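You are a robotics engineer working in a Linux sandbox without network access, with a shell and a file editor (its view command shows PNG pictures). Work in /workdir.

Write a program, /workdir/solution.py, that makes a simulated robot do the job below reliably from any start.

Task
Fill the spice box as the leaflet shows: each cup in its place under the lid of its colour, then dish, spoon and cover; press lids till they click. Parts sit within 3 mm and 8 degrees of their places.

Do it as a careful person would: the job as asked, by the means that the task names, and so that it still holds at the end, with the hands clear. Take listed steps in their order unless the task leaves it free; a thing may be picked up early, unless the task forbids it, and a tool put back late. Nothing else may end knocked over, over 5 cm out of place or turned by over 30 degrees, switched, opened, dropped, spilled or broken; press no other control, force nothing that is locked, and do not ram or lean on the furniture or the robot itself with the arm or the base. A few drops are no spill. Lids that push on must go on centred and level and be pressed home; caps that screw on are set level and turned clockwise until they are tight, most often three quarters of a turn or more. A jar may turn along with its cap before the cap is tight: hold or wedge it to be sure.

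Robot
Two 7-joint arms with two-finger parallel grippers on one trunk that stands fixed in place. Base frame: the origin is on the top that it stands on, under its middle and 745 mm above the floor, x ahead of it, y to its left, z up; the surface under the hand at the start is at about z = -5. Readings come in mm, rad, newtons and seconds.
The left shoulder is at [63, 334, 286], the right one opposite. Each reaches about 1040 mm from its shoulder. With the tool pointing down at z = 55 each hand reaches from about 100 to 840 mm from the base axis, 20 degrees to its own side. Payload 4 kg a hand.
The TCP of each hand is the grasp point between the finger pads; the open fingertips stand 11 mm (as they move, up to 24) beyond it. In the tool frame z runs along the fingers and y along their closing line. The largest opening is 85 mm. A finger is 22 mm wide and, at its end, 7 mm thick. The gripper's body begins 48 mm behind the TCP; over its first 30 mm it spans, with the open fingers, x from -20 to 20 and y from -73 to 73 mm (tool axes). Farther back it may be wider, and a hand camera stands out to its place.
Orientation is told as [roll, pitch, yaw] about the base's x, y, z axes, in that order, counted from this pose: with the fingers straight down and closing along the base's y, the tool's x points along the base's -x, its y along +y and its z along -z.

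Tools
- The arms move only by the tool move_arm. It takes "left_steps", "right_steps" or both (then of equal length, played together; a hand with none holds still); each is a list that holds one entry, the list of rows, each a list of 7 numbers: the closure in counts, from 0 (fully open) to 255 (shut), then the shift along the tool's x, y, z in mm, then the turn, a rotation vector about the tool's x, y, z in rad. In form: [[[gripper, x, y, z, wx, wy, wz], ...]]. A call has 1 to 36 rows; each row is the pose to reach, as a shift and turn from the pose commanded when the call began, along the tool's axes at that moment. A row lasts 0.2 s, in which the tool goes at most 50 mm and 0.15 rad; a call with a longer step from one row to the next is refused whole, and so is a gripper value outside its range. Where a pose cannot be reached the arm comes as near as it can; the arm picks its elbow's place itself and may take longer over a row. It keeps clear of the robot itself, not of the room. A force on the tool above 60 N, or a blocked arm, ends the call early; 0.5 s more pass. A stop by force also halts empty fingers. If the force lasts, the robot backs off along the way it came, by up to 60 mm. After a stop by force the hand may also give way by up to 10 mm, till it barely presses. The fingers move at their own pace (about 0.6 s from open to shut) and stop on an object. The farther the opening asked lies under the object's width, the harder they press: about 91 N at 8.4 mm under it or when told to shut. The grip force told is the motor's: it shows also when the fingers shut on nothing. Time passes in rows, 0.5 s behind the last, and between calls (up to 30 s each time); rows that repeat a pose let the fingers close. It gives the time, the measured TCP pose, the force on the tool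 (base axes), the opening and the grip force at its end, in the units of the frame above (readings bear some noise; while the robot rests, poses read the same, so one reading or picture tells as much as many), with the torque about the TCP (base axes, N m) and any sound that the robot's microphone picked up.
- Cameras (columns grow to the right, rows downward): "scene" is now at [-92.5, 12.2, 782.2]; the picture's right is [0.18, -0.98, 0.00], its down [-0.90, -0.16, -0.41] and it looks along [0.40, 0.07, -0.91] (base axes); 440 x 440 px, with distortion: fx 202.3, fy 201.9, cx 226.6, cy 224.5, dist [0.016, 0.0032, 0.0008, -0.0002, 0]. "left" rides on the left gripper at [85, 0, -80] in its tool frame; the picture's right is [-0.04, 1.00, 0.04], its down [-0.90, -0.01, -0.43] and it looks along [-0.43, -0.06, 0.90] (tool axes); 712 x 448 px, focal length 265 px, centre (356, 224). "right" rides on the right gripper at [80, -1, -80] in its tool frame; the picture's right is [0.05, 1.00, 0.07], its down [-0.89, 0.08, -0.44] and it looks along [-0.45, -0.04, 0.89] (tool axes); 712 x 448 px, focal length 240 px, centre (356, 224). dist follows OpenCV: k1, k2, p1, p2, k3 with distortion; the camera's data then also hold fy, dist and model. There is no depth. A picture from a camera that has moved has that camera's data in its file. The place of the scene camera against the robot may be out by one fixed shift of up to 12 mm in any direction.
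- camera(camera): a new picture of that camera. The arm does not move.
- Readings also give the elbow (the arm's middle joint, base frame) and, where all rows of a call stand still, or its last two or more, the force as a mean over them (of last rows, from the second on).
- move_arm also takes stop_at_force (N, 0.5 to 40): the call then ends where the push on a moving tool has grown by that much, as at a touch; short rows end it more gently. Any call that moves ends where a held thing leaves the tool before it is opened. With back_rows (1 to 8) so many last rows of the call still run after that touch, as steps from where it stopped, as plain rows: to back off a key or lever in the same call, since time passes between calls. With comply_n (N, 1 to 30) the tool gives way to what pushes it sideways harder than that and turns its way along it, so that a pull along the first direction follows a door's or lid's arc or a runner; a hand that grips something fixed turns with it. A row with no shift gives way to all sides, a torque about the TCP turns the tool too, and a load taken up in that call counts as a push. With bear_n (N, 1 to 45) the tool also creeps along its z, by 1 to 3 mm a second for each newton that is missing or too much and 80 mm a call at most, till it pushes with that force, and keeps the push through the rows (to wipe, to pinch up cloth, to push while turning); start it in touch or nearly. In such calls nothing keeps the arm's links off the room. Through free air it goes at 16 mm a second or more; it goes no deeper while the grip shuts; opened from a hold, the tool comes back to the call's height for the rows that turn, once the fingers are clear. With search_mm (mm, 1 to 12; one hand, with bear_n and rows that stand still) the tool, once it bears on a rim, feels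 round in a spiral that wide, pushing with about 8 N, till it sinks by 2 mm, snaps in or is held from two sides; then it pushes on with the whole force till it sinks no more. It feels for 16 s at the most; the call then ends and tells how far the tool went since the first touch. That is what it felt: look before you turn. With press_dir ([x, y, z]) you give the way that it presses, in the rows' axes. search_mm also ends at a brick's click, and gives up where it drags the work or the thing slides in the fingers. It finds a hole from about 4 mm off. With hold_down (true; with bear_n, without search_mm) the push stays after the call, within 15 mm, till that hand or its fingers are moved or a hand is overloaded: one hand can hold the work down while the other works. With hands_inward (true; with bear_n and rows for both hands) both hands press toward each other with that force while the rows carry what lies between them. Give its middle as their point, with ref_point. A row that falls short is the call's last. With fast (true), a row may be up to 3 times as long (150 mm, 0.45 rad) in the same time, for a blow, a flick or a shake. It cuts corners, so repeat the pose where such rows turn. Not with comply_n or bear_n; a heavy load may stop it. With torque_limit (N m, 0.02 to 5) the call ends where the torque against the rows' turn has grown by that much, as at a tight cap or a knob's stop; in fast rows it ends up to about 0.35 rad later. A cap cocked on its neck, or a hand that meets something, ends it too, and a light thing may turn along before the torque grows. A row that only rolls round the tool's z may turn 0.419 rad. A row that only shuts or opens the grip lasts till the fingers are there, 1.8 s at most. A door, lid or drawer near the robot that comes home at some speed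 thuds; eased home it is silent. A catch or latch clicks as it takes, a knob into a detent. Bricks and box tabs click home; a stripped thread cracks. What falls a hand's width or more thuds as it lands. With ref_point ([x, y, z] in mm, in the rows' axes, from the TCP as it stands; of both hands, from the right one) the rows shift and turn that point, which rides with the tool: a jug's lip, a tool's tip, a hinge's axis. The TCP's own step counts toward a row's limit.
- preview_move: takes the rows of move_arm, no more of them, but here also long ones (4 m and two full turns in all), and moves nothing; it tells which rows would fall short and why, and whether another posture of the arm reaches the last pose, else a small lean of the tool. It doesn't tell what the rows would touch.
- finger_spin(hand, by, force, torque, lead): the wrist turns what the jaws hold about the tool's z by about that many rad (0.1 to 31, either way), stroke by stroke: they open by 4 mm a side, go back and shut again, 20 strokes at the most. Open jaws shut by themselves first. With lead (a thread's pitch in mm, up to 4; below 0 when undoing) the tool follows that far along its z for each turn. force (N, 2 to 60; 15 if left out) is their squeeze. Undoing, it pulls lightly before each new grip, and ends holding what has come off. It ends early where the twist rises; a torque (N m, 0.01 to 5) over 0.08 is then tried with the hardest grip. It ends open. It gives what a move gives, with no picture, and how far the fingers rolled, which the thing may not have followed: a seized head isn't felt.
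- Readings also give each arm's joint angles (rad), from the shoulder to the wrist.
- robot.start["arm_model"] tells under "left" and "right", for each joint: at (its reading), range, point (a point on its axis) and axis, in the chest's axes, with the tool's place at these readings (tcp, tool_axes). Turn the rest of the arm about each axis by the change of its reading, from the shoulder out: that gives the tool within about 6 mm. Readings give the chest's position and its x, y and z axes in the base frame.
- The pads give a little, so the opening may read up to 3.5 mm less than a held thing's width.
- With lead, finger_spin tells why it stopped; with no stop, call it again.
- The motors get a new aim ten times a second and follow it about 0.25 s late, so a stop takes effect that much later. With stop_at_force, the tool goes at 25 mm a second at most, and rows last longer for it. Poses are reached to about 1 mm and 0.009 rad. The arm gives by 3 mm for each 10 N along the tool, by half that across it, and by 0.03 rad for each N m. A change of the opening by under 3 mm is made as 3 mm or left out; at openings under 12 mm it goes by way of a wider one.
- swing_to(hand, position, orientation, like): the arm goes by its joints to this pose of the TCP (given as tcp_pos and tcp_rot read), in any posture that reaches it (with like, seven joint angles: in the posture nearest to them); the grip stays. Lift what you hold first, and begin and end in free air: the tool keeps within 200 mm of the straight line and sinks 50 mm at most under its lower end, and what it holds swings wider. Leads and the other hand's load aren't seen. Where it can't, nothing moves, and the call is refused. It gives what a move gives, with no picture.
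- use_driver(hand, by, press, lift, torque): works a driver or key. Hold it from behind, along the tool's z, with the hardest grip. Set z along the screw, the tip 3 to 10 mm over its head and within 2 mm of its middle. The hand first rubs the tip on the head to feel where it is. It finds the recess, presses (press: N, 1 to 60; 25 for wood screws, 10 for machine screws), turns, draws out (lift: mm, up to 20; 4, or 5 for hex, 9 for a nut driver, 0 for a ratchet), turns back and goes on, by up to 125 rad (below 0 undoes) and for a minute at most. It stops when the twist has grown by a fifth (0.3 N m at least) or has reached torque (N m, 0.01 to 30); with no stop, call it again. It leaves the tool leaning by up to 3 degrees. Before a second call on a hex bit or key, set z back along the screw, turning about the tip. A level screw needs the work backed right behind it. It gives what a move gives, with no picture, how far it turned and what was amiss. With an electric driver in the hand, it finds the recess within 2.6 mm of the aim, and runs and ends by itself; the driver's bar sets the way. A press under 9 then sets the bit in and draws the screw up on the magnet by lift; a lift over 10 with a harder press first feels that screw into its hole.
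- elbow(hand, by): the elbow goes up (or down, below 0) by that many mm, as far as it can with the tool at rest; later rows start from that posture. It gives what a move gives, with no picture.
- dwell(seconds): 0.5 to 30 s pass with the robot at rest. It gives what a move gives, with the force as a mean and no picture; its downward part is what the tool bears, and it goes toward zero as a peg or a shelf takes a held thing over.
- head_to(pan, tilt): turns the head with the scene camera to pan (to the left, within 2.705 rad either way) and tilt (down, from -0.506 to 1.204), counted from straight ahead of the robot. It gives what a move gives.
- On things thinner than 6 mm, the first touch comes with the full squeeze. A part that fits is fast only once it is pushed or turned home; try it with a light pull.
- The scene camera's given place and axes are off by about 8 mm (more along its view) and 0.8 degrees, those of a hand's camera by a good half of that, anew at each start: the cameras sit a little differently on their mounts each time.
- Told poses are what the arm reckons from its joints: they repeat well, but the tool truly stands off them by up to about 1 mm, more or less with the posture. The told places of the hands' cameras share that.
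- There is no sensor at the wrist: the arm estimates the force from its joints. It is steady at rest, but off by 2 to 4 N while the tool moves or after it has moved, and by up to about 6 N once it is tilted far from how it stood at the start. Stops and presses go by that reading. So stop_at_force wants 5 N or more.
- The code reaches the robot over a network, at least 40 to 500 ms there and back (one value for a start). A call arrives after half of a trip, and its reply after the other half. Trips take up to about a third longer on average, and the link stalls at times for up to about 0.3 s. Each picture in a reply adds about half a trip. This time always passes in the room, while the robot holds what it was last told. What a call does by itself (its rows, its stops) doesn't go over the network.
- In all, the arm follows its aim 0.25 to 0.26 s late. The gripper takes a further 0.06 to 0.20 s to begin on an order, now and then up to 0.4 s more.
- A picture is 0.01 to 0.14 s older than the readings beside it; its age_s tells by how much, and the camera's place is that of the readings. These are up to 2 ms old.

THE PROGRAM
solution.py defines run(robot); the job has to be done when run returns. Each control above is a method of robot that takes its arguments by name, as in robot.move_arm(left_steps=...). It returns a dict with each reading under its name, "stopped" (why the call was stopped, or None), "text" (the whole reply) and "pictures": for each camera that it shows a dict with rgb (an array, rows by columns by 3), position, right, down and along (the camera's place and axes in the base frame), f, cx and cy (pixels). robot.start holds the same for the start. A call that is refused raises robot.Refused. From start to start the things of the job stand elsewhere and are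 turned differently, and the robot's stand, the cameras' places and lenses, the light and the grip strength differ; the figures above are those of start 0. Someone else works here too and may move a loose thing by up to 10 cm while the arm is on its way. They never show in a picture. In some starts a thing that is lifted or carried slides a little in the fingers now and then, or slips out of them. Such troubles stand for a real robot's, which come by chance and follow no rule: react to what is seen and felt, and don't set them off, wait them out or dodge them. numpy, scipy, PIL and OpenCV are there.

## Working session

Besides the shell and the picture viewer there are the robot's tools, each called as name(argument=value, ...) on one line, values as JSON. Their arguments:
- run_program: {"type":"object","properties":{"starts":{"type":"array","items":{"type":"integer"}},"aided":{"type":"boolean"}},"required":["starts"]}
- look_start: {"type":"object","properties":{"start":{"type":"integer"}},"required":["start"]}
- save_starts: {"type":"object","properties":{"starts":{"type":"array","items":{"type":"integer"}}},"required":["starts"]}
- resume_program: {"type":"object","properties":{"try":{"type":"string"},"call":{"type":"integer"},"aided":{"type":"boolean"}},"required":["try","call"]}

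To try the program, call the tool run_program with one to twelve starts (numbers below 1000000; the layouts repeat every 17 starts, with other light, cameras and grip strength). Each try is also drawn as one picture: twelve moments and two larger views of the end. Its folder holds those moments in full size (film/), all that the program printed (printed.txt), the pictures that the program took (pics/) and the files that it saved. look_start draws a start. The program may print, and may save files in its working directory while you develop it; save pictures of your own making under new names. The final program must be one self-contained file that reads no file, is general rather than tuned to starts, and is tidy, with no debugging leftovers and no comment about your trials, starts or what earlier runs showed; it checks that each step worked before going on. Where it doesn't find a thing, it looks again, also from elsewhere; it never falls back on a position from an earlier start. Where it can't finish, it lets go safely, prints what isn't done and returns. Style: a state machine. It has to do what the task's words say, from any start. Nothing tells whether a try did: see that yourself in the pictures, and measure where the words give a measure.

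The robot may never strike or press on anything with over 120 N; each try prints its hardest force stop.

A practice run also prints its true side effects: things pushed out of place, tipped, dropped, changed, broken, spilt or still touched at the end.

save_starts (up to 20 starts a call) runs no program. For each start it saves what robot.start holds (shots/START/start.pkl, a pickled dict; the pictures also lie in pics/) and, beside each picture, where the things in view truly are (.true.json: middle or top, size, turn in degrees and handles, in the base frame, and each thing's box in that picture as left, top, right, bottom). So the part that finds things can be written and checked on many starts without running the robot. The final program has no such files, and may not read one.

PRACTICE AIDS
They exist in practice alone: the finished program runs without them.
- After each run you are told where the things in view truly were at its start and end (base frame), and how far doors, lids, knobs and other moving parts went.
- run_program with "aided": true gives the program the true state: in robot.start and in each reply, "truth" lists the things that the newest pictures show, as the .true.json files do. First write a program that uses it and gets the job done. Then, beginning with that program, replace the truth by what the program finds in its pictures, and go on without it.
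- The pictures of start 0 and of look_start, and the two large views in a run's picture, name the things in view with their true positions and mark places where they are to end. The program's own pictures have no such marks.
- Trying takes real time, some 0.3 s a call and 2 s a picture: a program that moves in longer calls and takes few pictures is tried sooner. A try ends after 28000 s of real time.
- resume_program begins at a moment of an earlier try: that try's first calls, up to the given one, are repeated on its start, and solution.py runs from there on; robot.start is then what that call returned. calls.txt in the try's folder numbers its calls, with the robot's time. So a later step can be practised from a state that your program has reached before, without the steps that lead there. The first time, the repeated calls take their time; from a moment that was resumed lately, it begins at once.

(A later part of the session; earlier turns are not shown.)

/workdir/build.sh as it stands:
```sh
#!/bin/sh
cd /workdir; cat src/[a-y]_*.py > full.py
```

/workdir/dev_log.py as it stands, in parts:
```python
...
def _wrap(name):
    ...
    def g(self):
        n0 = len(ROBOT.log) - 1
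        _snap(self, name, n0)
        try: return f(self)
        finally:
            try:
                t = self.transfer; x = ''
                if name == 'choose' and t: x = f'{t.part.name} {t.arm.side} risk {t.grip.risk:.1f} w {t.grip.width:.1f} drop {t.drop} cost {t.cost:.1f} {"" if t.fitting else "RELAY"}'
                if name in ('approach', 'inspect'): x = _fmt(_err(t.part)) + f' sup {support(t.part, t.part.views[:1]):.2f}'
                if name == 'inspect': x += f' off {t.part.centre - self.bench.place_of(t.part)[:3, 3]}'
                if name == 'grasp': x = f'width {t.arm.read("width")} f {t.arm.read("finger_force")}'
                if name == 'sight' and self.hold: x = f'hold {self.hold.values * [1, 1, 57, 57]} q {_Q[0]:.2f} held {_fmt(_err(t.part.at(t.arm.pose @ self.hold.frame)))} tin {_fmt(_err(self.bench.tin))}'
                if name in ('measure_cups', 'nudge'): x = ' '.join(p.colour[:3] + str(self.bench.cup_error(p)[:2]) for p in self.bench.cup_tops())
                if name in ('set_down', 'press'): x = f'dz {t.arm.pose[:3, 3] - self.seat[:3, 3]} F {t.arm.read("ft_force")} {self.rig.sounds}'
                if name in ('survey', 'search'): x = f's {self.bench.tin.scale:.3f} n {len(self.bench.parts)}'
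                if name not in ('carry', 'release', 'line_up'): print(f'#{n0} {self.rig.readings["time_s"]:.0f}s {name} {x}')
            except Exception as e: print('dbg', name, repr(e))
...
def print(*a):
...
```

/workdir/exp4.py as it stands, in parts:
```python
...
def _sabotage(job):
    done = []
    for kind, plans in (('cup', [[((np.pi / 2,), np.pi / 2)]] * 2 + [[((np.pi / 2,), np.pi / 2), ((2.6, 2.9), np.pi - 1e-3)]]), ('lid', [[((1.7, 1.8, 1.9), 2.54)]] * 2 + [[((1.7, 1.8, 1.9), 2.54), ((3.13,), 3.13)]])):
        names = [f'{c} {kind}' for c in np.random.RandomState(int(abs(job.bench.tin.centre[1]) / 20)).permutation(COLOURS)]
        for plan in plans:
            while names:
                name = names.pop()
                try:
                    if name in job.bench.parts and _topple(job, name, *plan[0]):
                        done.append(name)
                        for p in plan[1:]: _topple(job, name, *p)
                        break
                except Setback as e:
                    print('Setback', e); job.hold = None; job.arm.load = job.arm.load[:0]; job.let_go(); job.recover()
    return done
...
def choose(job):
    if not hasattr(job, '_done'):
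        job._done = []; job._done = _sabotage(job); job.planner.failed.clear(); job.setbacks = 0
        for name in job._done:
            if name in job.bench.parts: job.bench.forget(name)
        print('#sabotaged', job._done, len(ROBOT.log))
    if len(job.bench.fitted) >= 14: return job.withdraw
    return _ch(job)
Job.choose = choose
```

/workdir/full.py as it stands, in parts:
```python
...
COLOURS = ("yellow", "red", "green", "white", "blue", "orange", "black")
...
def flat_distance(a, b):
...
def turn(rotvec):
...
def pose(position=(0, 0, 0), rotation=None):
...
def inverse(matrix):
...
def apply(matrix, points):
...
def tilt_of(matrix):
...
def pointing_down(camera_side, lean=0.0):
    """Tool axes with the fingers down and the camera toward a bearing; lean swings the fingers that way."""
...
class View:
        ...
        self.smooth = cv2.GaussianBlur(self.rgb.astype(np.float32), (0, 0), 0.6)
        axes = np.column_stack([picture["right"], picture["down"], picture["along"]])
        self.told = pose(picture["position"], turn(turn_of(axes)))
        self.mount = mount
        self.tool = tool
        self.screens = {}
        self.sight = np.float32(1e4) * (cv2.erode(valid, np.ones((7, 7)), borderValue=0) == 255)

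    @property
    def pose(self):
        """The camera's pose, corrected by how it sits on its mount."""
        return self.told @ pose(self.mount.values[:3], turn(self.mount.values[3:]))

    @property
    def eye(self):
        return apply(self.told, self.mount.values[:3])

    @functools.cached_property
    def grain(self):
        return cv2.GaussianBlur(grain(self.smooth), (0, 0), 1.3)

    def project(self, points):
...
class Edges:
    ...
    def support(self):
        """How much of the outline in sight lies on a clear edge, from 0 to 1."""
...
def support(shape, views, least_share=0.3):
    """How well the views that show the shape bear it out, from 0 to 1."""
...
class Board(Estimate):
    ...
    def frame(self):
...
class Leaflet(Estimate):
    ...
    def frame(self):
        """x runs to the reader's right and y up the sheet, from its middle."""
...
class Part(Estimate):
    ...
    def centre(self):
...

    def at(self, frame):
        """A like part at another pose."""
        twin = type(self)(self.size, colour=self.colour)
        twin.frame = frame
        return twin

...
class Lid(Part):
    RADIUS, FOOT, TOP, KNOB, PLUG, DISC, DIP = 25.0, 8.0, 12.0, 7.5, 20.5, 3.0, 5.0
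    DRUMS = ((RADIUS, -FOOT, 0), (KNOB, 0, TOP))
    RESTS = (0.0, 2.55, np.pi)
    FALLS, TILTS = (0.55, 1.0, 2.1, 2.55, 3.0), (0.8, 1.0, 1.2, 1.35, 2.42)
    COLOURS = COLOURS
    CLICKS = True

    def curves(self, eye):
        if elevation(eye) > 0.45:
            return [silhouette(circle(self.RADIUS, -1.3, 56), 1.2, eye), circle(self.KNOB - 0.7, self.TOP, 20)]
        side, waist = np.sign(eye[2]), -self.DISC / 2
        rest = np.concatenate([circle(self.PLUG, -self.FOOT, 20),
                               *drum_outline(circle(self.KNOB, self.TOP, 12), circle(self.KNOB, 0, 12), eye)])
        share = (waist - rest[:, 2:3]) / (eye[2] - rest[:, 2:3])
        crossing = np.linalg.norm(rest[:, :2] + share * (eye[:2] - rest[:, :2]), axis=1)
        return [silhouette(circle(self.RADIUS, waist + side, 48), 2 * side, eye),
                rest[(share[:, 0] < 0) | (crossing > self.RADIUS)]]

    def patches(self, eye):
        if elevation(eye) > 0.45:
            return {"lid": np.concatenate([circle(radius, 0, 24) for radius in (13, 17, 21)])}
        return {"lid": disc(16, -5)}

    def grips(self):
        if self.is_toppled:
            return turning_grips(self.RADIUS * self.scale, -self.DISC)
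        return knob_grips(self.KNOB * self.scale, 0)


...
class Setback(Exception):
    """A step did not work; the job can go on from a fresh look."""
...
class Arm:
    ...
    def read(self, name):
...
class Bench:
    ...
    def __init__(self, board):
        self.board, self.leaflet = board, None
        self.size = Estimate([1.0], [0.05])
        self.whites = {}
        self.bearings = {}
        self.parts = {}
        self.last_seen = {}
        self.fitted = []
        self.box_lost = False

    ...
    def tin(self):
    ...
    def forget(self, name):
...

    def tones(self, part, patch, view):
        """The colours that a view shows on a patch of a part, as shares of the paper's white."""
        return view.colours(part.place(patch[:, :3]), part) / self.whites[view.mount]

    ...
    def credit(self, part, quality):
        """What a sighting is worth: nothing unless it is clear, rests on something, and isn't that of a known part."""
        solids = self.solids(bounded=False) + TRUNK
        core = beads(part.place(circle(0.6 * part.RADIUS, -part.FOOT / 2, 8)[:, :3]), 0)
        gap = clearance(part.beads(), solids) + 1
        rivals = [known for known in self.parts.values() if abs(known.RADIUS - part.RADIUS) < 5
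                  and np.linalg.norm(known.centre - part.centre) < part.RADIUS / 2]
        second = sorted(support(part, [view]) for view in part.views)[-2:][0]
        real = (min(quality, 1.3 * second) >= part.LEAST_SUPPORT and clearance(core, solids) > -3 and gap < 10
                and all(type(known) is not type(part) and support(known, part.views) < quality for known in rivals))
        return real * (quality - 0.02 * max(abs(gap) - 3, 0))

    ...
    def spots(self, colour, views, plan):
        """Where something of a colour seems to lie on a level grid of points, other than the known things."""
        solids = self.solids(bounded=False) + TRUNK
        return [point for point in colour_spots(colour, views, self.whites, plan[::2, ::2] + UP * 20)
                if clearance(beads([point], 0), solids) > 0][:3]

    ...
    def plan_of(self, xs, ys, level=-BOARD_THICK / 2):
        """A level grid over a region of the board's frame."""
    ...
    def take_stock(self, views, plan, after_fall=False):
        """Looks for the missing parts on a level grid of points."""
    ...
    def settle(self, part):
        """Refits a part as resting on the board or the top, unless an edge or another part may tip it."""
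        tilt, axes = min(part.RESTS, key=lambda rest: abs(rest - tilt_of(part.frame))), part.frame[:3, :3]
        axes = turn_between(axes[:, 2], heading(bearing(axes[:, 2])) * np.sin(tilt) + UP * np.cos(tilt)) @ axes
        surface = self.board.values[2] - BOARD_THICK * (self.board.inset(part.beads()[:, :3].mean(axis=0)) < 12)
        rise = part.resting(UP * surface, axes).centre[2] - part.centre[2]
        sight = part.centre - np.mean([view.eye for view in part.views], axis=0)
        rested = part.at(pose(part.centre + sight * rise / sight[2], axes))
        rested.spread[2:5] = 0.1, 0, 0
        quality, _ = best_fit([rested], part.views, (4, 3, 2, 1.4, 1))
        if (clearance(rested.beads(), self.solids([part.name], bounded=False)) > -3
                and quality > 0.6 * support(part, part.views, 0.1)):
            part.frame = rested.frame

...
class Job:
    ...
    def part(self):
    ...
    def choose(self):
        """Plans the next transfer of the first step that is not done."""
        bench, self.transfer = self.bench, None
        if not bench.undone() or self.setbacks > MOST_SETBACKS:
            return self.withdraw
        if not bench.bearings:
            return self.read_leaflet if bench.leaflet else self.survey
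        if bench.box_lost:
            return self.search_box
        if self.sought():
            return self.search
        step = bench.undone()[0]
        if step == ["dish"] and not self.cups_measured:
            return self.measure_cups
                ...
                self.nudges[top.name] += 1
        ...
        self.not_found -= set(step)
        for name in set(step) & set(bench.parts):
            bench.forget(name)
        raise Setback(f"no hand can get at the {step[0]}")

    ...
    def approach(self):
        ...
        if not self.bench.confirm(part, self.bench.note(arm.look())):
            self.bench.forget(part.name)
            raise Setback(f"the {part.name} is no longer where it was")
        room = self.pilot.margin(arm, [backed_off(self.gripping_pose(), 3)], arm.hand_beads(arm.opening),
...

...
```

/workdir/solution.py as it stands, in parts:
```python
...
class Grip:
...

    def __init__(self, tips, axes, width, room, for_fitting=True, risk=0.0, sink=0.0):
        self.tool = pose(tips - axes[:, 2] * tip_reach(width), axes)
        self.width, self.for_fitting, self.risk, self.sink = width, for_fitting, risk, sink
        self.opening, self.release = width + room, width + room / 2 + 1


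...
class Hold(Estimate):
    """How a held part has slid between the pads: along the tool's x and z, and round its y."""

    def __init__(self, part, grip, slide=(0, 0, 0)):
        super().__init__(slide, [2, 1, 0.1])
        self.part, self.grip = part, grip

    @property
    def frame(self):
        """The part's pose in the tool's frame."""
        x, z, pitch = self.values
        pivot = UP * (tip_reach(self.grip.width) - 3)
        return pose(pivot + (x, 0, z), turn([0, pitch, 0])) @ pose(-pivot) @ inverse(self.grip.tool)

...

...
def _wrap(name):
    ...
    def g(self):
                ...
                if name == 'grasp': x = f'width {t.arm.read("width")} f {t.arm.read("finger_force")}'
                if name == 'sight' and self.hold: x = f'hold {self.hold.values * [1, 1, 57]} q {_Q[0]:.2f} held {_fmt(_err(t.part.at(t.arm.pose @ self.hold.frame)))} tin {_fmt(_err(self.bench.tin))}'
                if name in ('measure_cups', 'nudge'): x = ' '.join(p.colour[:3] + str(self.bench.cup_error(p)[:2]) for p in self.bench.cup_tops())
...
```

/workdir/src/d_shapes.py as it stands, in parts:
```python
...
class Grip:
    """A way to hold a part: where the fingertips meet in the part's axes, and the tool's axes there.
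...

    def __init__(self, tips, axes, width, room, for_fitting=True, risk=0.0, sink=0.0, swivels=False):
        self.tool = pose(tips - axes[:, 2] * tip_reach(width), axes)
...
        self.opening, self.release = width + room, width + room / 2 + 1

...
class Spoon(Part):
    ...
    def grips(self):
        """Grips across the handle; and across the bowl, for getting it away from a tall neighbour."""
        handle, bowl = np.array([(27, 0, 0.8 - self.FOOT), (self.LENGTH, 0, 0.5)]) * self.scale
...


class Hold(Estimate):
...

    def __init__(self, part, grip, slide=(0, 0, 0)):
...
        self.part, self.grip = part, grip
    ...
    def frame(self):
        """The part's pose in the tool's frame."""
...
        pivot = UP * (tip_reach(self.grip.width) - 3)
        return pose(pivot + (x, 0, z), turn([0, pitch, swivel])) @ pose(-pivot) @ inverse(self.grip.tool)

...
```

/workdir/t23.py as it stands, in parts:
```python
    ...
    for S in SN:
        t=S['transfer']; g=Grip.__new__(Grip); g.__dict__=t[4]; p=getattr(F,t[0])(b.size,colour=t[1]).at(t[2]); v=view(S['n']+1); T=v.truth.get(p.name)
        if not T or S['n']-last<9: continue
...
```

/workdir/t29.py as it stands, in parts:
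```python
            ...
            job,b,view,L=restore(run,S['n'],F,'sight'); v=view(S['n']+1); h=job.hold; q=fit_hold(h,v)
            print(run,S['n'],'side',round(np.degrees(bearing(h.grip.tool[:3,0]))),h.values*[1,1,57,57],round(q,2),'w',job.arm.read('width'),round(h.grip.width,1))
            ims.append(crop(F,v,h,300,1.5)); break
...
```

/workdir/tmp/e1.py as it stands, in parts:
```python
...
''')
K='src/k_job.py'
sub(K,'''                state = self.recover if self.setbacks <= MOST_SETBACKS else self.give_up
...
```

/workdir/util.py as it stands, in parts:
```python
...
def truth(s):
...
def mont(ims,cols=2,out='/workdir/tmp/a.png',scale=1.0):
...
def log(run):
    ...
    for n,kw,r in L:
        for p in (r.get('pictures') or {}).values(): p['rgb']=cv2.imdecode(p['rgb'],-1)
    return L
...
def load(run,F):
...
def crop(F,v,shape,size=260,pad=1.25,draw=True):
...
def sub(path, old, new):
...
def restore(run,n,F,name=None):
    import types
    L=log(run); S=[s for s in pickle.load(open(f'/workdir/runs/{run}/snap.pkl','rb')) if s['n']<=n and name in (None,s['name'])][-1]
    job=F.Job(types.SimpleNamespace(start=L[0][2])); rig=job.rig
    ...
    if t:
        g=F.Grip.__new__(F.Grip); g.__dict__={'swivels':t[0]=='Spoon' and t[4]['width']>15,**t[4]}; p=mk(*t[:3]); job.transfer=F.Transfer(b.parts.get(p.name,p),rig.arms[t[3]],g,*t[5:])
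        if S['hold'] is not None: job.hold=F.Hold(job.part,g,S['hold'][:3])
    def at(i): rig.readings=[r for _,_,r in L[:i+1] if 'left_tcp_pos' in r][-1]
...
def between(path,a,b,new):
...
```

View /workdir/tmp/a.png

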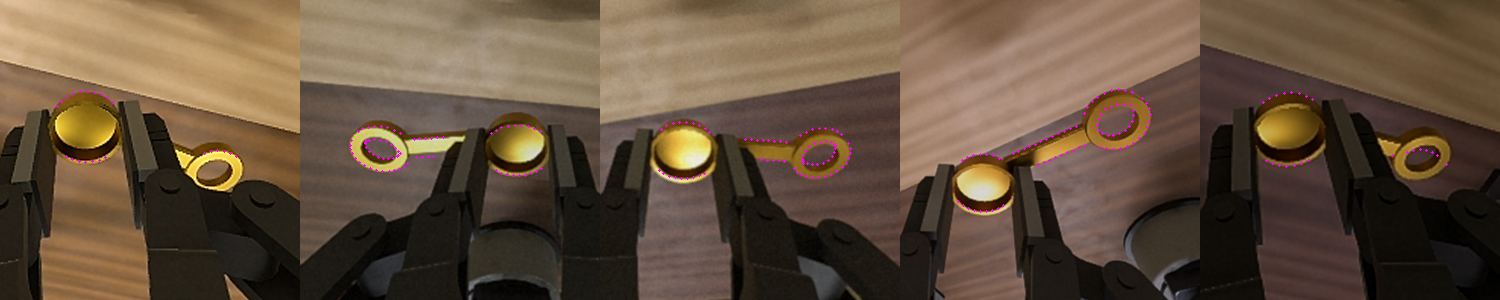

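```bash
cd /workdir && grep -c swivel src/d_shapes.py; python - <<'E'
from util import *
D='src/d_shapes.py'
if 'swivel' not in open(D).read():
    sub(D,'''    """How a held part has slid between the pads: along the tool's x and z, and round its y."""

    def __init__(self, part, grip, slide=(0, 0, 0)):
        super().__init__(slide, [2, 1, 0.1])''','''    """How a held part has slid between the pads: along the tool's x and z, round its y and, if it can, round its z."""

    def __init__(self, part, grip, slide=(0, 0, 0)):
        super().__init__([*slide, 0], [2, 1, 0.1, 0.1 * grip.swivels])''')
    sub(D,'''        x, z, pitch = self.values
''','''        x, z, pitch, swivel = self.values
''')
    sub(D,'turn([0, pitch, 0])) @ pose(-pivot)','turn([0, pitch, swivel])) @ pose(-pivot)')
    sub(D,'''risk=0.0, sink=0.0):''','''risk=0.0, sink=0.0, swivels=False):''')
    sub(D,'''        self.width, self.for_fitting, self.risk, self.sink = width, for_fitting, risk, sink
''','''        self.width, self.for_fitting, self.risk, self.sink, self.swivels = width, for_fitting, risk, sink, swivels
''')
    between(D,'''        handle, bowl = np.array([(27''','''class Hold(''','''        handle, bowl = np.array([(27, 0, 0.8 - self.FOOT), (self.LENGTH, 0, 0.5)]) * self.scale
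        narrow, wide = 2 * self.HANDLE * self.scale, 2 * self.BOWL * self.scale
        return ([Grip(handle, pointing_down(side), narrow, 11, sink=5) for side in (np.pi, 0)]
                + [Grip(bowl, pointing_down(side), wide, 11, False, 1, sink=2, swivels=True)
                   for side in np.arange(12) * np.pi / 6])


''')
    sub('dev_log.py','[1, 1, 57]','[1, 1, 57, 57]'); sub('util.py',"g,S['hold'])","g,S['hold'][:3])"); sub('util.py',"g.__dict__=t[4];","g.__dict__={'swivels':t[0]=='Spoon' and t[4]['width']>15,**t[4]};"); sub('t29.py','[1,1,57]','[1,1,57,57]')
E
sh build.sh; python t29.py "02[56]"; grep -B2 -A4 "finds no way" runs/026_start42/out.txt | cut -c1-120; grep -B2 -A3 "differently" runs/026_start4[37]/out.txt -h | cut -c1-120 | grep -v recover
```

```text
0
025_start53 416 side -60 [ 1.3 -0.2  0.   1.3] 0.65 w 25.9 26.8
026_start44 377 side 90 [ 1.8 -1.   0.  -2.3] 0.7 w 28.5 28.3
026_start50 375 side -90 [0.8 0.4 0.  1.2] 0.55 w 28.0 28.1
026_start58 450 side -120 [ 0.  -0.1  0.  -1.1] 0.63 w 27.9 28.8
026_start70 472 side -60 [ -0.2  -0.  -13.5  -2.2] 0.55 w 24.8 26.7
#53 90s choose yellow cup right risk 0.0 w 50.6 drop 0 cost 4.3 
#53 124s approach  sup 0.73
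Setback in approach: the right arm finds no way to the yellow cup
#57 126s recover 
#59 126s choose yellow cup right risk 0.0 w 50.6 drop 0 cost 4.6 
#59 137s approach  sup 0.73
#63 144s grasp width 50.4 f 34.4
#114 250s choose white cup left risk 0.0 w 47.8 drop 14 cost 7.0 
#114 264s approach  sup 0.45
Setback in approach: the white cup lies a little differently
#123 267s choose white cup left risk 0.0 w 47.8 drop 14 cost 6.1 
#123 274s approach  sup 0.78
Setback in approach: the white cup lies a little differently
#129 278s choose white cup left risk 0.0 w 47.8 drop 14 cost 6.3 
#129 284s approach  sup 0.68
--
#80 166s choose red cup left risk 0.0 w 52.5 drop 12 cost 6.9 
#80 178s approach  sup 0.42
Setback in approach: the red cup lies a little differently
#89 181s choose red cup left risk 0.0 w 52.5 drop 12 cost 6.3 
#89 187s approach  sup 0.82
Setback in approach: the red cup lies a little differently
#95 190s choose red cup left risk 0.0 w 52.5 drop 12 cost 6.2 
#95 196s approach  sup 0.82
```

```bash
cd /workdir && cp full.py tmp/good_026.py && cat full.py dev_log.py exp4.py > solution.py && python -c "import solution"
```

```text
(no output)
```

run_program(starts=[7,10,15], aided=true)

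```text
start 7: the program ran to its end; ended at 2924 s after 1338 calls; force stops 0; side effects: none; picture: runs/027_start7/film.png
truly, at the start (base frame, mm): spice tin middle [376.0, -73.0, 41.0], turned 80.0 degrees; yellow turmeric cup middle [356.0, 320.0, 22.0], turned -32.0 degrees; red chilli cup middle [296.0, 234.0, 22.0], turned 98.0 degrees; green coriander cup middle [145.0, 40.0, 14.0], turned -4.0 degrees; white ginger cup middle [229.0, 11.0, 22.0], turned 11.0 degrees; blue mustard cup middle [218.0, 279.0, 22.0], turned -149.0 degrees; orange cumin cup middle [137.0, 173.0, 14.0], turned -81.0 degrees; black pepper cup middle [513.0, 357.0, 14.0], turned -108.0 degrees; inner dish middle [366.0, 121.0, 12.0], turned 50.0 degrees; brass spice spoon middle [239.0, -79.0, 9.0], turned 89.0 degrees; yellow cup lid middle [339.0, -498.0, 12.0], turned -104.0 degrees; red cup lid middle [566.0, -388.0, 7.0], turned 118.0 degrees; green cup lid middle [229.0, -421.0, 14.0], turned -28.0 degrees; white cup lid middle [236.0, -223.0, 14.0], turned -81.0 degrees; blue cup lid middle [376.0, -436.0, 14.0], turned 108.0 degrees; orange cup lid middle [105.0, -220.0, 7.0], turned 152.0 degrees
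truly, at the end (base frame, mm): spice tin middle [376.0, -74.0, 41.0], turned 80.0 degrees; yellow turmeric cup middle [377.0, -73.0, 26.0], turned -107.0 degrees; green coriander cup middle [433.0, -65.0, 26.0], turned -99.0 degrees; white ginger cup middle [398.0, -21.0, 26.0], turned -38.0 degrees; blue mustard cup middle [341.0, -30.0, 26.0], turned 92.0 degrees; orange cumin cup middle [321.0, -83.0, 26.0], turned -103.0 degrees; black pepper cup middle [357.0, -127.0, 26.0], turned -62.0 degrees; inner dish middle [366.0, 121.0, 12.0], turned 50.0 degrees; brass spice spoon middle [239.0, -79.0, 9.0], turned 89.0 degrees; yellow cup lid middle [377.0, -73.0, 50.0], turned 85.0 degrees; red cup lid middle [412.0, -118.0, 50.0], turned -123.0 degrees; green cup lid middle [433.0, -65.0, 50.0], turned -32.0 degrees; white cup lid middle [397.0, -21.0, 50.0], turned -92.0 degrees; blue cup lid middle [341.0, -30.0, 50.0], turned -165.0 degrees; orange cup lid middle [214.0, -187.0, 30.0], turned 0.0 degrees; black cup lid middle [357.0, -127.0, 50.0], turned 72.0 degrees
Not fitted: orange lid, dish, spoon, cover.

start 10: the program ran to its end; ended at 2590 s after 1152 calls; force stops 0; side effects: none; picture: runs/027_start10/film.png
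truly, at the start (base frame, mm): spice tin middle [388.0, -10.0, 40.0], turned -99.0 degrees; yellow turmeric cup middle [190.0, 353.0, 21.0], turned -154.0 degrees; red chilli cup middle [257.0, 143.0, 21.0], turned -157.0 degrees; green coriander cup middle [61.0, 86.0, 13.0], turned -3.0 degrees; white ginger cup middle [369.0, 408.0, 13.0], turned 37.0 degrees; blue mustard cup middle [219.0, 55.0, 21.0], turned -168.0 degrees; orange cumin cup middle [364.0, 312.0, 21.0], turned -47.0 degrees; black pepper cup middle [467.0, 353.0, 21.0], turned 35.0 degrees; inner dish middle [397.0, 173.0, 12.0], turned -2.0 degrees; brass spice spoon middle [261.0, -41.0, 8.0], turned -77.0 degrees; yellow cup lid middle [335.0, -387.0, 13.0], turned 32.0 degrees; red cup lid middle [603.0, -362.0, 5.0], turned -55.0 degrees; green cup lid middle [237.0, -120.0, 13.0], turned 51.0 degrees; white cup lid middle [106.0, -217.0, 5.0], turned 31.0 degrees; blue cup lid middle [424.0, -432.0, 12.0], turned -135.0 degrees; orange cup lid middle [272.0, -187.0, 13.0], turned -154.0 degrees
truly, at the end (base frame, mm): spice tin middle [388.0, -10.0, 40.0], turned -100.0 degrees; yellow turmeric cup middle [388.0, -9.0, 25.0], turned -108.0 degrees; green coriander cup middle [442.0, 5.0, 25.0], turned 85.0 degrees; white ginger cup middle [403.0, 44.0, 25.0], turned -39.0 degrees; blue mustard cup middle [349.0, 30.0, 25.0], turned -154.0 degrees; black pepper cup middle [372.0, -63.0, 25.0], turned 66.0 degrees; inner dish middle [397.0, 173.0, 12.0], turned -2.0 degrees; brass spice spoon middle [261.0, -41.0, 8.0], turned -77.0 degrees; yellow cup lid middle [388.0, -9.0, 48.0], turned 25.0 degrees; red cup lid middle [426.0, -49.0, 48.0], turned 97.0 degrees; green cup lid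 middle [442.0, 5.0, 48.0], turned -11.0 degrees; white cup lid middle [403.0, 44.0, 48.0], turned -139.0 degrees; blue cup lid middle [349.0, 30.0, 48.0], turned -71.0 degrees; orange cup lid middle [334.0, -23.0, 48.0], turned -68.0 degrees; black cup lid middle [122.0, -275.0, 7.0], turned -149.0 degrees; spice tin cover middle [407.0, -223.0, 18.0], turned 98.0 degrees
Not fitted: black lid, dish, spoon, cover.

start 15: the program ran to its end; ended at 2098 s after 906 calls; force stops 0; side effects: none; picture: runs/027_start15/film.png
truly, at the start (base frame, mm): spice tin middle [397.0, -206.0, 44.0], turned -80.0 degrees; yellow turmeric cup middle [127.0, 9.0, 17.0], turned 71.0 degrees; red chilli cup middle [338.0, 230.0, 22.0], turned 104.0 degrees; green coriander cup middle [103.0, -92.0, 17.0], turned 173.0 degrees; white ginger cup middle [239.0, -114.0, 25.0], turned 81.0 degrees; blue mustard cup middle [234.0, -19.0, 25.0], turned 68.0 degrees; orange cumin cup middle [291.0, 113.0, 25.0], turned -101.0 degrees; black pepper cup middle [491.0, 202.0, 23.0], turned -32.0 degrees; inner dish middle [393.0, -4.0, 16.0], turned -67.0 degrees; brass spice spoon middle [239.0, -209.0, 12.0], turned 93.0 degrees; yellow cup lid middle [239.0, -291.0, 18.0], turned 160.0 degrees; red cup lid middle [478.0, -583.0, 18.0], turned 108.0 degrees; green cup lid middle [330.0, -569.0, 18.0], turned 59.0 degrees; blue cup lid middle [264.0, -370.0, 18.0], turned -11.0 degrees; orange cup lid middle [403.0, -558.0, 18.0], turned 158.0 degrees; black cup lid middle [186.0, -410.0, 14.0], turned -18.0 degrees
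truly, at the end (base frame, mm): spice tin middle [395.0, -206.0, 44.0], turned -79.0 degrees; yellow turmeric cup middle [395.0, -205.0, 29.0], turned -127.0 degrees; red chilli cup middle [434.0, -246.0, 29.0], turned 129.0 degrees; green coriander cup middle [450.0, -193.0, 29.0], turned 103.0 degrees; white ginger cup middle [414.0, -152.0, 29.0], turned 46.0 degrees; blue mustard cup middle [357.0, -164.0, 29.0], turned -159.0 degrees; orange cumin cup middle [340.0, -216.0, 29.0], turned -78.0 degrees; black pepper cup middle [378.0, -259.0, 29.0], turned 28.0 degrees; inner dish middle [335.0, -4.0, 16.0], turned -67.0 degrees; brass spice spoon middle [239.0, -209.0, 12.0], turned 93.0 degrees; yellow cup lid middle [395.0, -205.0, 53.0], turned 176.0 degrees; red cup lid middle [434.0, -246.0, 53.0], turned 179.0 degrees; green cup lid middle [450.0, -193.0, 53.0], turned 113.0 degrees; white cup lid middle [414.0, -152.0, 53.0], turned -99.0 degrees; blue cup lid middle [357.0, -164.0, 53.0], turned 38.0 degrees; orange cup lid middle [340.0, -216.0, 53.0], turned -125.0 degrees
Not fitted: dish, spoon, cover.
```

```bash
cd /workdir && cp full.py solution.py; for d in runs/027_*; do echo == $d; sed -n '/#sabotaged/,$p' $d/out.txt | grep -E "sabot|Setback|inspect|approach.*tilt [0-9]{2,}|approach.*/[0-9]{2,}|Trace|Error|Not fit" | sed 's/Setback in //; s/ err\[.*\] tilt/ tilt/; s/#[0-9]* [0-9]*s inspect.*/OK/' | cut -c1-130 | uniq -c | head -40; done
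```

```text
== runs/027_start10
      1 #sabotaged ['blue cup', 'orange cup', 'yellow cup', 'blue lid', 'orange lid', 'yellow lid', 'white lid', 'red lid', 'green lid', '
      1 #330 712s approach tilt 180/166 sup 0.50
      1 #398 883s approach tilt 90/90 sup 0.43
      4 OK
      1 #501 1123s approach tilt 90/90 sup 0.45
      1 approach: the orange cup lies a little differently
      1 #511 1140s approach tilt 90/90 sup 0.40
      2 OK
      2 choose: no hand can get at the blue cup
      1 #586 1319s approach tilt 90/90 sup 0.44
      1 OK
      1 #635 1422s approach tilt 146/146 sup 0.39
      1 OK
      1 #681 1517s approach tilt 146/146 sup 0.32
      1 OK
      1 #728 1623s approach tilt 146/146 sup 0.57
      1 OK
      1 #774 1728s approach tilt 124/145 sup 0.41
      1 approach: the white lid is no longer where it was
      1 #792 1772s approach tilt 56/145 sup 0.65
      1 approach: the white lid is no longer where it was
      1 #808 1825s approach tilt 72/145 sup 0.27
      1 approach: the white lid is no longer where it was
      1 #820 1875s approach tilt 135/145 sup 0.47
      1 approach: the white lid is no longer where it was
      1 #838 1912s approach tilt 146/145 sup 0.78
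      1 set_down: the white lid met something over its place
      1 OK
      1 #890 2027s approach tilt 146/145 sup 0.58
      1 OK
      1 #932 2106s approach tilt 146/145 sup 0.63
      1 OK
      3 choose: no hand can get at the black lid
      2 approach: the black lid is no longer where it was
      1 approach: the black lid lies a little differently
      3 choose: no hand can get at the black lid
      1 approach: the black lid lies a little differently
      1 approach: the black lid is no longer where it was
      1 choose: no hand can get at the black lid
      1 approach: the black lid lies a little differently
== runs/027_start15
      1 #sabotaged ['red cup', 'orange cup', 'blue cup', 'red lid', 'orange lid', 'blue lid', 'white lid'] 191
      1 OK
      1 #273 627s approach tilt 90/89 sup 0.40
      3 OK
      1 #348 795s approach tilt 180/180 sup 0.68
      1 #373 868s approach tilt 90/90 sup 0.53
      1 OK
      1 #436 1014s approach tilt 90/90 sup 0.48
      1 OK
      1 #480 1108s approach tilt 14/14 sup 0.80
      2 OK
      1 #516 1177s approach tilt 180/180 sup 0.53
      2 OK
      1 #573 1288s approach tilt 146/145 sup 0.57
      1 OK
      1 #612 1364s approach tilt 146/146 sup 0.46
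      1 OK
      1 #649 1435s approach tilt 11/13 sup 0.36
      1 #663 1473s approach tilt 0/13 sup 0.80
      1 OK
      1 choose: no hand can get at the white lid
      1 #704 1567s approach tilt 57/180 sup 0.39
      1 approach: the white lid is no longer where it was
      1 #720 1628s approach tilt 57/180 sup 0.58
      1 approach: the white lid is no longer where it was
      1 #737 1688s approach tilt 70/180 sup 0.34
      1 approach: the white lid is no longer where it was
      1 #750 1730s approach tilt 118/180 sup 0.58
      1 approach: the white lid is no longer where it was
      1 #763 1760s approach tilt 107/180 sup 0.39
      1 approach: the white lid is no longer where it was
      1 #775 1792s approach tilt 118/180 sup 0.36
      1 approach: the white lid is no longer where it was
      1 choose: no hand can get at the white lid
      1 #797 1876s approach tilt 72/180 sup 0.34
      1 approach: the white lid is no longer where it was
      1 #854 1997s approach tilt 180/180 sup 0.52
      1 sight: the white lid has slid in the fingers
      1 OK
      1 Not fitted: dish, spoon, cover.
== runs/027_start7
      1 #sabotaged ['green cup', 'yellow cup', 'red cup', 'green lid', 'yellow lid', 'red lid', 'white lid', 'orange lid', 'black lid', 'b
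      1 search_widely: not to be seen: orange lid
      1 #405 895s approach tilt 90/90 sup 0.43
      1 OK
      1 #447 996s approach tilt 180/180 sup 0.51
      1 #467 1055s approach tilt 90/90 sup 0.57
      1 OK
      1 #503 1138s approach tilt 90/90 sup 0.45
      1 #525 1191s approach tilt 90/90 sup 0.42
      5 OK
      1 #634 1438s approach tilt 128/126 sup 0.58
      1 OK
      1 #689 1560s approach tilt 146/145 sup 0.25
      1 OK
      1 #735 1661s approach tilt 146/145 sup 0.32
      1 sight: the green lid has slid in the fingers
      1 OK
      1 #793 1767s approach tilt 61/145 sup 0.36
      1 approach: the white lid lies a little differently
      1 #799 1782s approach tilt 51/145 sup 0.33
      1 approach: the white lid lies a little differently
      1 #805 1796s approach tilt 49/145 sup 0.32
      1 approach: the white lid lies a little differently
      1 #811 1809s approach tilt 63/145 sup 0.34
      1 approach: the white lid lies a little differently
      1 #817 1825s approach tilt 52/145 sup 0.34
      1 approach: the white lid lies a little differently
      1 #823 1838s approach tilt 58/145 sup 0.33
      1 grasp: the fingers shut to 0.0 mm on the white lid
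      1 #878 1977s approach tilt 146/145 sup 0.52
      1 carry: the right arm finds no way with the white lid
      1 OK
      1 #929 2087s approach tilt 146/146 sup 0.34
      1 OK
      1 #973 2172s approach tilt 180/90 sup 0.43
      1 approach: the orange lid is no longer where it was
      1 grasp: the fingers shut to 12.1 mm on the black lid
      1 #1018 2293s approach tilt 180/90 sup 0.44
      1 approach: the orange lid is no longer where it was
      1 OK
```

```bash
cd /workdir && cat > t30.py <<'E'
from util import *
import full as F,sys,time
from full import *
np.set_printoptions(precision=0); ims=[]
def searches(run,name,most):
    SN=pickle.load(open(f'runs/{run}/snap.pkl','rb')); S0=[(S,N) for S,N in zip(SN,SN[1:]) if S['name']=='search' and name not in S['parts'] and len(S['parts'])>=16]
    job,b,view,L=restore(run,SN[3]['n'],F)
    for S,N in S0[:most]:
        b.parts={k:getattr(F,K)(b.size,colour=c).at(f) for k,(K,c,f) in S['parts'].items()}
        vs=[view(i) for i in range(S['n']+1,N['n']+1) if L[i][2].get('pictures')][:2]; t=[v.truth[name] for v in vs if name in v.truth]
        yield S['n'],b,vs,S['last'][name],t[0] if t else None
for run,name,most in (('027_start10','white lid',5),('027_start15','white lid',7),('027_start7','white lid',2),('027_start7','orange lid',2),('027_start10','black lid',8)):
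    for n,b,vs,last,t in searches(run,name,most):
        x,y,_=apply(inverse(b.board.frame),last); b.take_stock(vs,b.plan_of((x-230,x+230),(y-230,y+230),-4),True); p=b.parts.get(name)
        c=t['centre'] if t else [122,-275,7]
        print(run[9:],name[:3],n,t and t['tilt'],p and (round(np.degrees(tilt_of(p.frame))),p.middle-c,round(float(support(p,vs)),2)))
        near=p is not None and np.linalg.norm(p.middle-c)<40
        ims+=[crop(F,v,p if near else Lid(b.size,c),125,1.6,near) for v in vs]; cv2.putText(ims[-2],str(n),(2,12),0,.4,(255,255,0),1)
mont(ims,12)
E
python t30.py
```

```text
10 whi 783 145 (56, array([343., 350.,  19.]), 0.58)
10 whi 800 145 None
10 whi 813 145 None
10 whi 827 145 (146, array([-0.,  1.,  1.]), 0.72)
10 whi 861 0 (0, array([-1., -0.,  1.]), 0.86)
15 whi 698 180 None
15 whi 710 180 None
15 whi 725 None None
15 whi 742 None None
15 whi 756 None (107, array([221., 344.,  21.]), 0.38)
15 whi 769 None None
15 whi 781 180 None
7 whi 832 145 None
7 whi 894 0 (0, array([ 0., -1., -1.]), 0.82)
7 ora 420 90 None
7 ora 461 90 (56, array([-1., -4.,  1.]), 0.27)
10 bla 976 None (125, array([-37., 546.,  -2.]), 0.49)
10 bla 986 None (117, array([-36., 545.,  10.]), 0.4)
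10 bla 996 None None
10 bla 1008 None None
10 bla 1020 None None
10 bla 1034 None (116, array([  0., 612.,  -0.]), 0.36)
10 bla 1040 None (0, array([-48., 593.,  -1.]), 0.0)
10 bla 1046 None None/workdir/util.py:43: RuntimeWarning: divide by zero encountered in scalar divide
  c=shape.outline(v); px,sh=v.sees(shape.place(c[:,:3],v)); lo,hi=px.min(0),px.max(0); m=(lo+hi)/2; k=size/(pad*(hi-lo).max())
```

View /workdir/tmp/a.png

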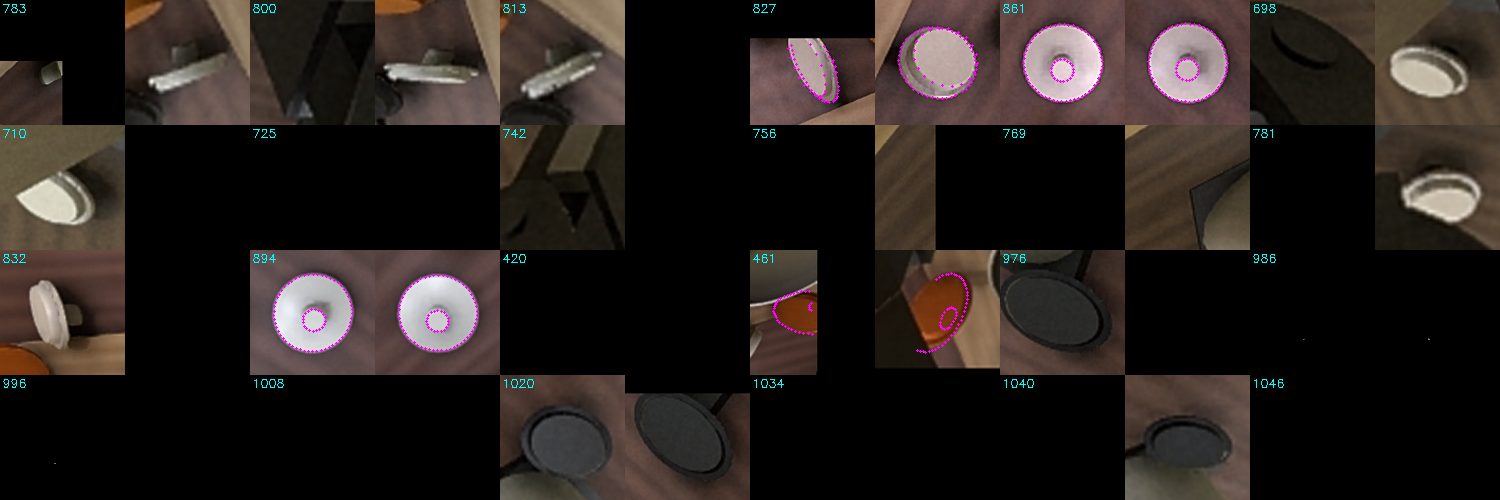

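```bash
cd /workdir && python - <<'E'
from util import *
D,H,K='src/d_shapes.py','src/h_bench.py','src/k_job.py'
sub(D,'(0.55, 1.0, 2.1, 2.55, 3.0)','(0.55, 1.0, np.pi / 2, 2.1, 2.55, 3.0)')
sub(D,'''    def at(self, frame):
''','''    @property
    def nearest_rest(self):
        return min(self.RESTS, key=lambda rest: abs(rest - tilt_of(self.frame)))

    def at(self, frame):
''')
sub(H,'''        tilt, axes = min(part.RESTS, key=lambda rest: abs(rest - tilt_of(part.frame))), part.frame[:3, :3]''','''        tilt, axes = part.nearest_rest, part.frame[:3, :3]''')
sub(H,'''        self.fitted = []
''','''        self.fitted, self.mirages = [], []
''')
sub(H,'''    def tones(self''','''    def doubt(self, name):
        """Gives up a sighting. That of a toppled part may have been false, so the like of it counts less from now."""
        if self.parts[name].is_toppled:
            self.mirages.append(self.parts.pop(name))
        else:
            self.forget(name)

    def tones(self''')
sub(H,'''        return real * (quality - 0.02 * max(abs(gap) - 3, 0))''','''        unsteady = np.clip(abs(tilt_of(part.frame) - part.nearest_rest) - 0.3, 0, 0.3)
        doubts = sum(flat_distance(part.middle, old.middle) < 40 and part.frame[:3, 2] @ old.frame[:3, 2] > 0.8
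                     for old in self.mirages)
        return real * (quality - 0.02 * max(abs(gap) - 3, 0) - 0.5 * unsteady - 0.15 * doubts)''')
sub(H,'''solids) > 0][:3]''','''solids) > 0][:3 + min(len(self.mirages), 4)]''')
sub(K,'''        for name in set(step) & set(bench.parts):
            bench.forget(name)''','''        for name in set(step) & set(bench.parts):
            bench.doubt(name)''')
sub(K,'''            self.bench.forget(part.name)
            raise Setback(f"the {part.name} is no longer where it was")''','''            self.bench.doubt(part.name)
            raise Setback(f"the {part.name} is no longer where it was")''')
s=open('exp4.py').read()
s=s.replace("names = [f'{c} {kind}' for c in np.random.RandomState(int(abs(job.bench.tin.centre[1]) / 20)).permutation(COLOURS)]","names = [f'{c} {kind}' for c in ('black', 'white')]")
s=s.replace("if len(job.bench.fitted) >= 14: return job.withdraw\n    ","")
open('exp5.py','w').write(s)
E
sh build.sh; awk 'length>120 {print FNR": "$0}' full.py; cat full.py dev_log.py exp5.py > solution.py && python -c "import solution"
```

```text
(no output)
```

run_program(starts=[4,10,12,15], aided=true)

```text
start 4: the program ran to its end; ended at 1757 s after 741 calls; force stops 0; side effects: none; picture: runs/028_start4/film.png
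truly, at the start (base frame, mm): spice tin middle [370.0, -83.0, 31.0], turned -86.0 degrees; yellow turmeric cup middle [132.0, 107.0, 6.0], turned 123.0 degrees; red chilli cup middle [365.0, 334.0, 11.0], turned -106.0 degrees; green coriander cup middle [230.0, 182.0, 14.0], turned -67.0 degrees; white ginger cup middle [274.0, 328.0, 11.0], turned -164.0 degrees; blue mustard cup middle [133.0, -251.0, 6.0], turned 170.0 degrees; orange cumin cup middle [141.0, 189.0, 9.0], turned -77.0 degrees; black pepper cup middle [449.0, 333.0, 12.0], turned -44.0 degrees; inner dish middle [363.0, 87.0, 6.0], turned 50.0 degrees; brass spice spoon middle [238.0, -63.0, 3.0], turned -62.0 degrees; yellow cup lid middle [328.0, -504.0, 4.0], turned -172.0 degrees; red cup lid middle [500.0, -515.0, 0.0], turned 163.0 degrees; green cup lid middle [242.0, -168.0, 7.0], turned -160.0 degrees; white cup lid middle [235.0, -265.0, 7.0], turned 56.0 degrees; blue cup lid middle [217.0, -465.0, 7.0], turned 80.0 degrees; orange cup lid middle [381.0, -401.0, 7.0], turned 81.0 degrees
truly, at the end (base frame, mm): spice tin middle [369.0, -83.0, 31.0], turned -86.0 degrees; yellow turmeric cup middle [368.0, -83.0, 18.0], turned 76.0 degrees; red chilli cup middle [399.0, -120.0, 18.0], turned -170.0 degrees; green coriander cup middle [416.0, -74.0, 18.0], turned -119.0 degrees; white ginger cup middle [386.0, -36.0, 18.0], turned -74.0 degrees; blue mustard cup middle [337.0, -44.0, 18.0], turned -167.0 degrees; orange cumin cup middle [320.0, -92.0, 18.0], turned 113.0 degrees; inner dish middle [369.0, -82.0, 58.0], turned 34.0 degrees; brass spice spoon middle [346.0, -98.0, 59.0], turned -146.0 degrees; yellow cup lid middle [368.0, -83.0, 39.0], turned -53.0 degrees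; red cup lid middle [399.0, -120.0, 39.0], turned -74.0 degrees; green cup lid middle [416.0, -74.0, 39.0], turned -133.0 degrees; white cup lid middle [386.0, -36.0, 39.0], turned 89.0 degrees; blue cup lid middle [337.0, -44.0, 39.0], turned 105.0 degrees; orange cup lid middle [320.0, -92.0, 39.0], turned 128.0 degrees; black cup lid middle [352.0, -128.0, 39.0], turned 30.0 degrees
The spice box is filled and closed.

start 10: the program ran to its end; ended at 1336 s after 649 calls; force stops 0; side effects: none; picture: runs/028_start10/film.png
truly, at the start (base frame, mm): spice tin middle [388.0, -10.0, 40.0], turned -99.0 degrees; yellow turmeric cup middle [190.0, 353.0, 21.0], turned -154.0 degrees; red chilli cup middle [257.0, 143.0, 21.0], turned -157.0 degrees; green coriander cup middle [61.0, 86.0, 13.0], turned -3.0 degrees; white ginger cup middle [369.0, 408.0, 13.0], turned 37.0 degrees; blue mustard cup middle [219.0, 55.0, 21.0], turned -168.0 degrees; orange cumin cup middle [364.0, 312.0, 21.0], turned -47.0 degrees; black pepper cup middle [467.0, 353.0, 21.0], turned 35.0 degrees; inner dish middle [397.0, 173.0, 12.0], turned -2.0 degrees; brass spice spoon middle [261.0, -41.0, 8.0], turned -77.0 degrees; yellow cup lid middle [335.0, -387.0, 13.0], turned 32.0 degrees; red cup lid middle [603.0, -362.0, 5.0], turned -55.0 degrees; green cup lid middle [237.0, -120.0, 13.0], turned 51.0 degrees; white cup lid middle [106.0, -217.0, 5.0], turned 31.0 degrees; blue cup lid middle [424.0, -432.0, 12.0], turned -135.0 degrees; orange cup lid middle [272.0, -187.0, 13.0], turned -154.0 degrees
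truly, at the end (base frame, mm): spice tin middle [386.0, -8.0, 40.0], turned -100.0 degrees; yellow turmeric cup middle [386.0, -8.0, 25.0], turned 178.0 degrees; red chilli cup middle [422.0, -46.0, 25.0], turned -98.0 degrees; white ginger cup middle [403.0, 45.0, 25.0], turned 6.0 degrees; blue mustard cup middle [350.0, 32.0, 25.0], turned 143.0 degrees; orange cumin cup middle [334.0, -20.0, 25.0], turned -73.0 degrees; black pepper cup middle [371.0, -60.0, 25.0], turned 65.0 degrees; inner dish middle [386.0, -7.0, 70.0], turned -16.0 degrees; brass spice spoon middle [362.0, -25.0, 70.0], turned -144.0 degrees; yellow cup lid middle [386.0, -8.0, 48.0], turned 96.0 degrees; red cup lid middle [422.0, -46.0, 48.0], turned 45.0 degrees; green cup lid middle [439.0, 4.0, 48.0], turned 32.0 degrees; white cup lid middle [403.0, 45.0, 48.0], turned 169.0 degrees; blue cup lid middle [350.0, 32.0, 48.0], turned -79.0 degrees; orange cup lid middle [334.0, -20.0, 48.0], turned -101.0 degrees; black cup lid middle [371.0, -60.0, 48.0], turned 127.0 degrees
The spice box is filled and closed.

start 12: the program ran to its end; ended at 1307 s after 610 calls; force stops 0; side effects: none; picture: runs/028_start12/film.png
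truly, at the start (base frame, mm): spice tin middle [371.0, -69.0, 33.0], turned -101.0 degrees; yellow turmeric cup middle [243.0, 62.0, 15.0], turned -112.0 degrees; red chilli cup middle [521.0, 323.0, 15.0], turned -102.0 degrees; green coriander cup middle [240.0, 313.0, 15.0], turned 120.0 degrees; white ginger cup middle [346.0, 390.0, 8.0], turned 48.0 degrees; blue mustard cup middle [254.0, 202.0, 15.0], turned 102.0 degrees; orange cumin cup middle [160.0, 201.0, 8.0], turned 4.0 degrees; black pepper cup middle [426.0, 352.0, 15.0], turned -11.0 degrees; inner dish middle [403.0, 155.0, 7.0], turned -63.0 degrees; brass spice spoon middle [248.0, -17.0, 4.0], turned 95.0 degrees; yellow cup lid middle [234.0, -191.0, 8.0], turned 90.0 degrees; red cup lid middle [593.0, -371.0, 1.0], turned -54.0 degrees; green cup lid middle [246.0, -125.0, 8.0], turned -39.0 degrees; white cup lid middle [283.0, -351.0, 8.0], turned -134.0 degrees; blue cup lid middle [314.0, -470.0, 7.0], turned -127.0 degrees; orange cup lid middle [198.0, -399.0, 8.0], turned -39.0 degrees
truly, at the end (base frame, mm): spice tin middle [421.0, -98.0, 33.0], turned -101.0 degrees; yellow turmeric cup middle [421.0, -98.0, 19.0], turned -154.0 degrees; red chilli cup middle [449.0, -140.0, 19.0], turned -148.0 degrees; white ginger cup middle [442.0, -53.0, 19.0], turned -33.0 degrees; blue mustard cup middle [394.0, -56.0, 19.0], turned -24.0 degrees; orange cumin cup middle [371.0, -102.0, 19.0], turned -38.0 degrees; black pepper cup middle [399.0, -144.0, 19.0], turned 30.0 degrees; inner dish middle [421.0, -98.0, 60.0], turned -82.0 degrees; brass spice spoon middle [396.0, -111.0, 61.0], turned -153.0 degrees; yellow cup lid middle [421.0, -98.0, 40.0], turned 122.0 degrees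; red cup lid middle [449.0, -140.0, 40.0], turned -83.0 degrees; green cup lid middle [470.0, -94.0, 40.0], turned -77.0 degrees; white cup lid middle [442.0, -53.0, 40.0], turned -31.0 degrees; blue cup lid middle [394.0, -56.0, 40.0], turned -60.0 degrees; orange cup lid middle [371.0, -102.0, 40.0], turned 72.0 degrees; black cup lid middle [399.0, -144.0, 40.0], turned -177.0 degrees
The spice box is filled and closed.

start 15: the program ran to its end; ended at 1186 s after 576 calls; force stops 0; side effects: none; picture: runs/028_start15/film.png
truly, at the start (base frame, mm): spice tin middle [397.0, -206.0, 44.0], turned -80.0 degrees; yellow turmeric cup middle [127.0, 9.0, 17.0], turned 71.0 degrees; red chilli cup middle [338.0, 230.0, 22.0], turned 104.0 degrees; green coriander cup middle [103.0, -92.0, 17.0], turned 173.0 degrees; white ginger cup middle [239.0, -114.0, 25.0], turned 81.0 degrees; blue mustard cup middle [234.0, -19.0, 25.0], turned 68.0 degrees; orange cumin cup middle [291.0, 113.0, 25.0], turned -101.0 degrees; black pepper cup middle [491.0, 202.0, 23.0], turned -32.0 degrees; inner dish middle [393.0, -4.0, 16.0], turned -67.0 degrees; brass spice spoon middle [239.0, -209.0, 12.0], turned 93.0 degrees; yellow cup lid middle [239.0, -291.0, 18.0], turned 160.0 degrees; red cup lid middle [478.0, -583.0, 18.0], turned 108.0 degrees; green cup lid middle [330.0, -569.0, 18.0], turned 59.0 degrees; blue cup lid middle [264.0, -370.0, 18.0], turned -11.0 degrees; orange cup lid middle [403.0, -558.0, 18.0], turned 158.0 degrees; black cup lid middle [186.0, -410.0, 14.0], turned -18.0 degrees
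truly, at the end (base frame, mm): spice tin middle [376.0, -182.0, 44.0], turned -80.0 degrees; inner dish middle [377.0, -182.0, 75.0], turned -95.0 degrees; brass spice spoon middle [352.0, -201.0, 75.0], turned -144.0 degrees; spice tin cover middle [376.0, -182.0, 89.0], turned -105.0 degrees; yellow towel middle [68.0, -895.0, 20.0], its own corners [[98.0, -1002.0, 0.0], [144.0, -944.0, 14.0], [6.0, -773.0, 0.0], [103.0, -967.0, 42.0]], 18% lying open
The spice box is filled and closed.
```

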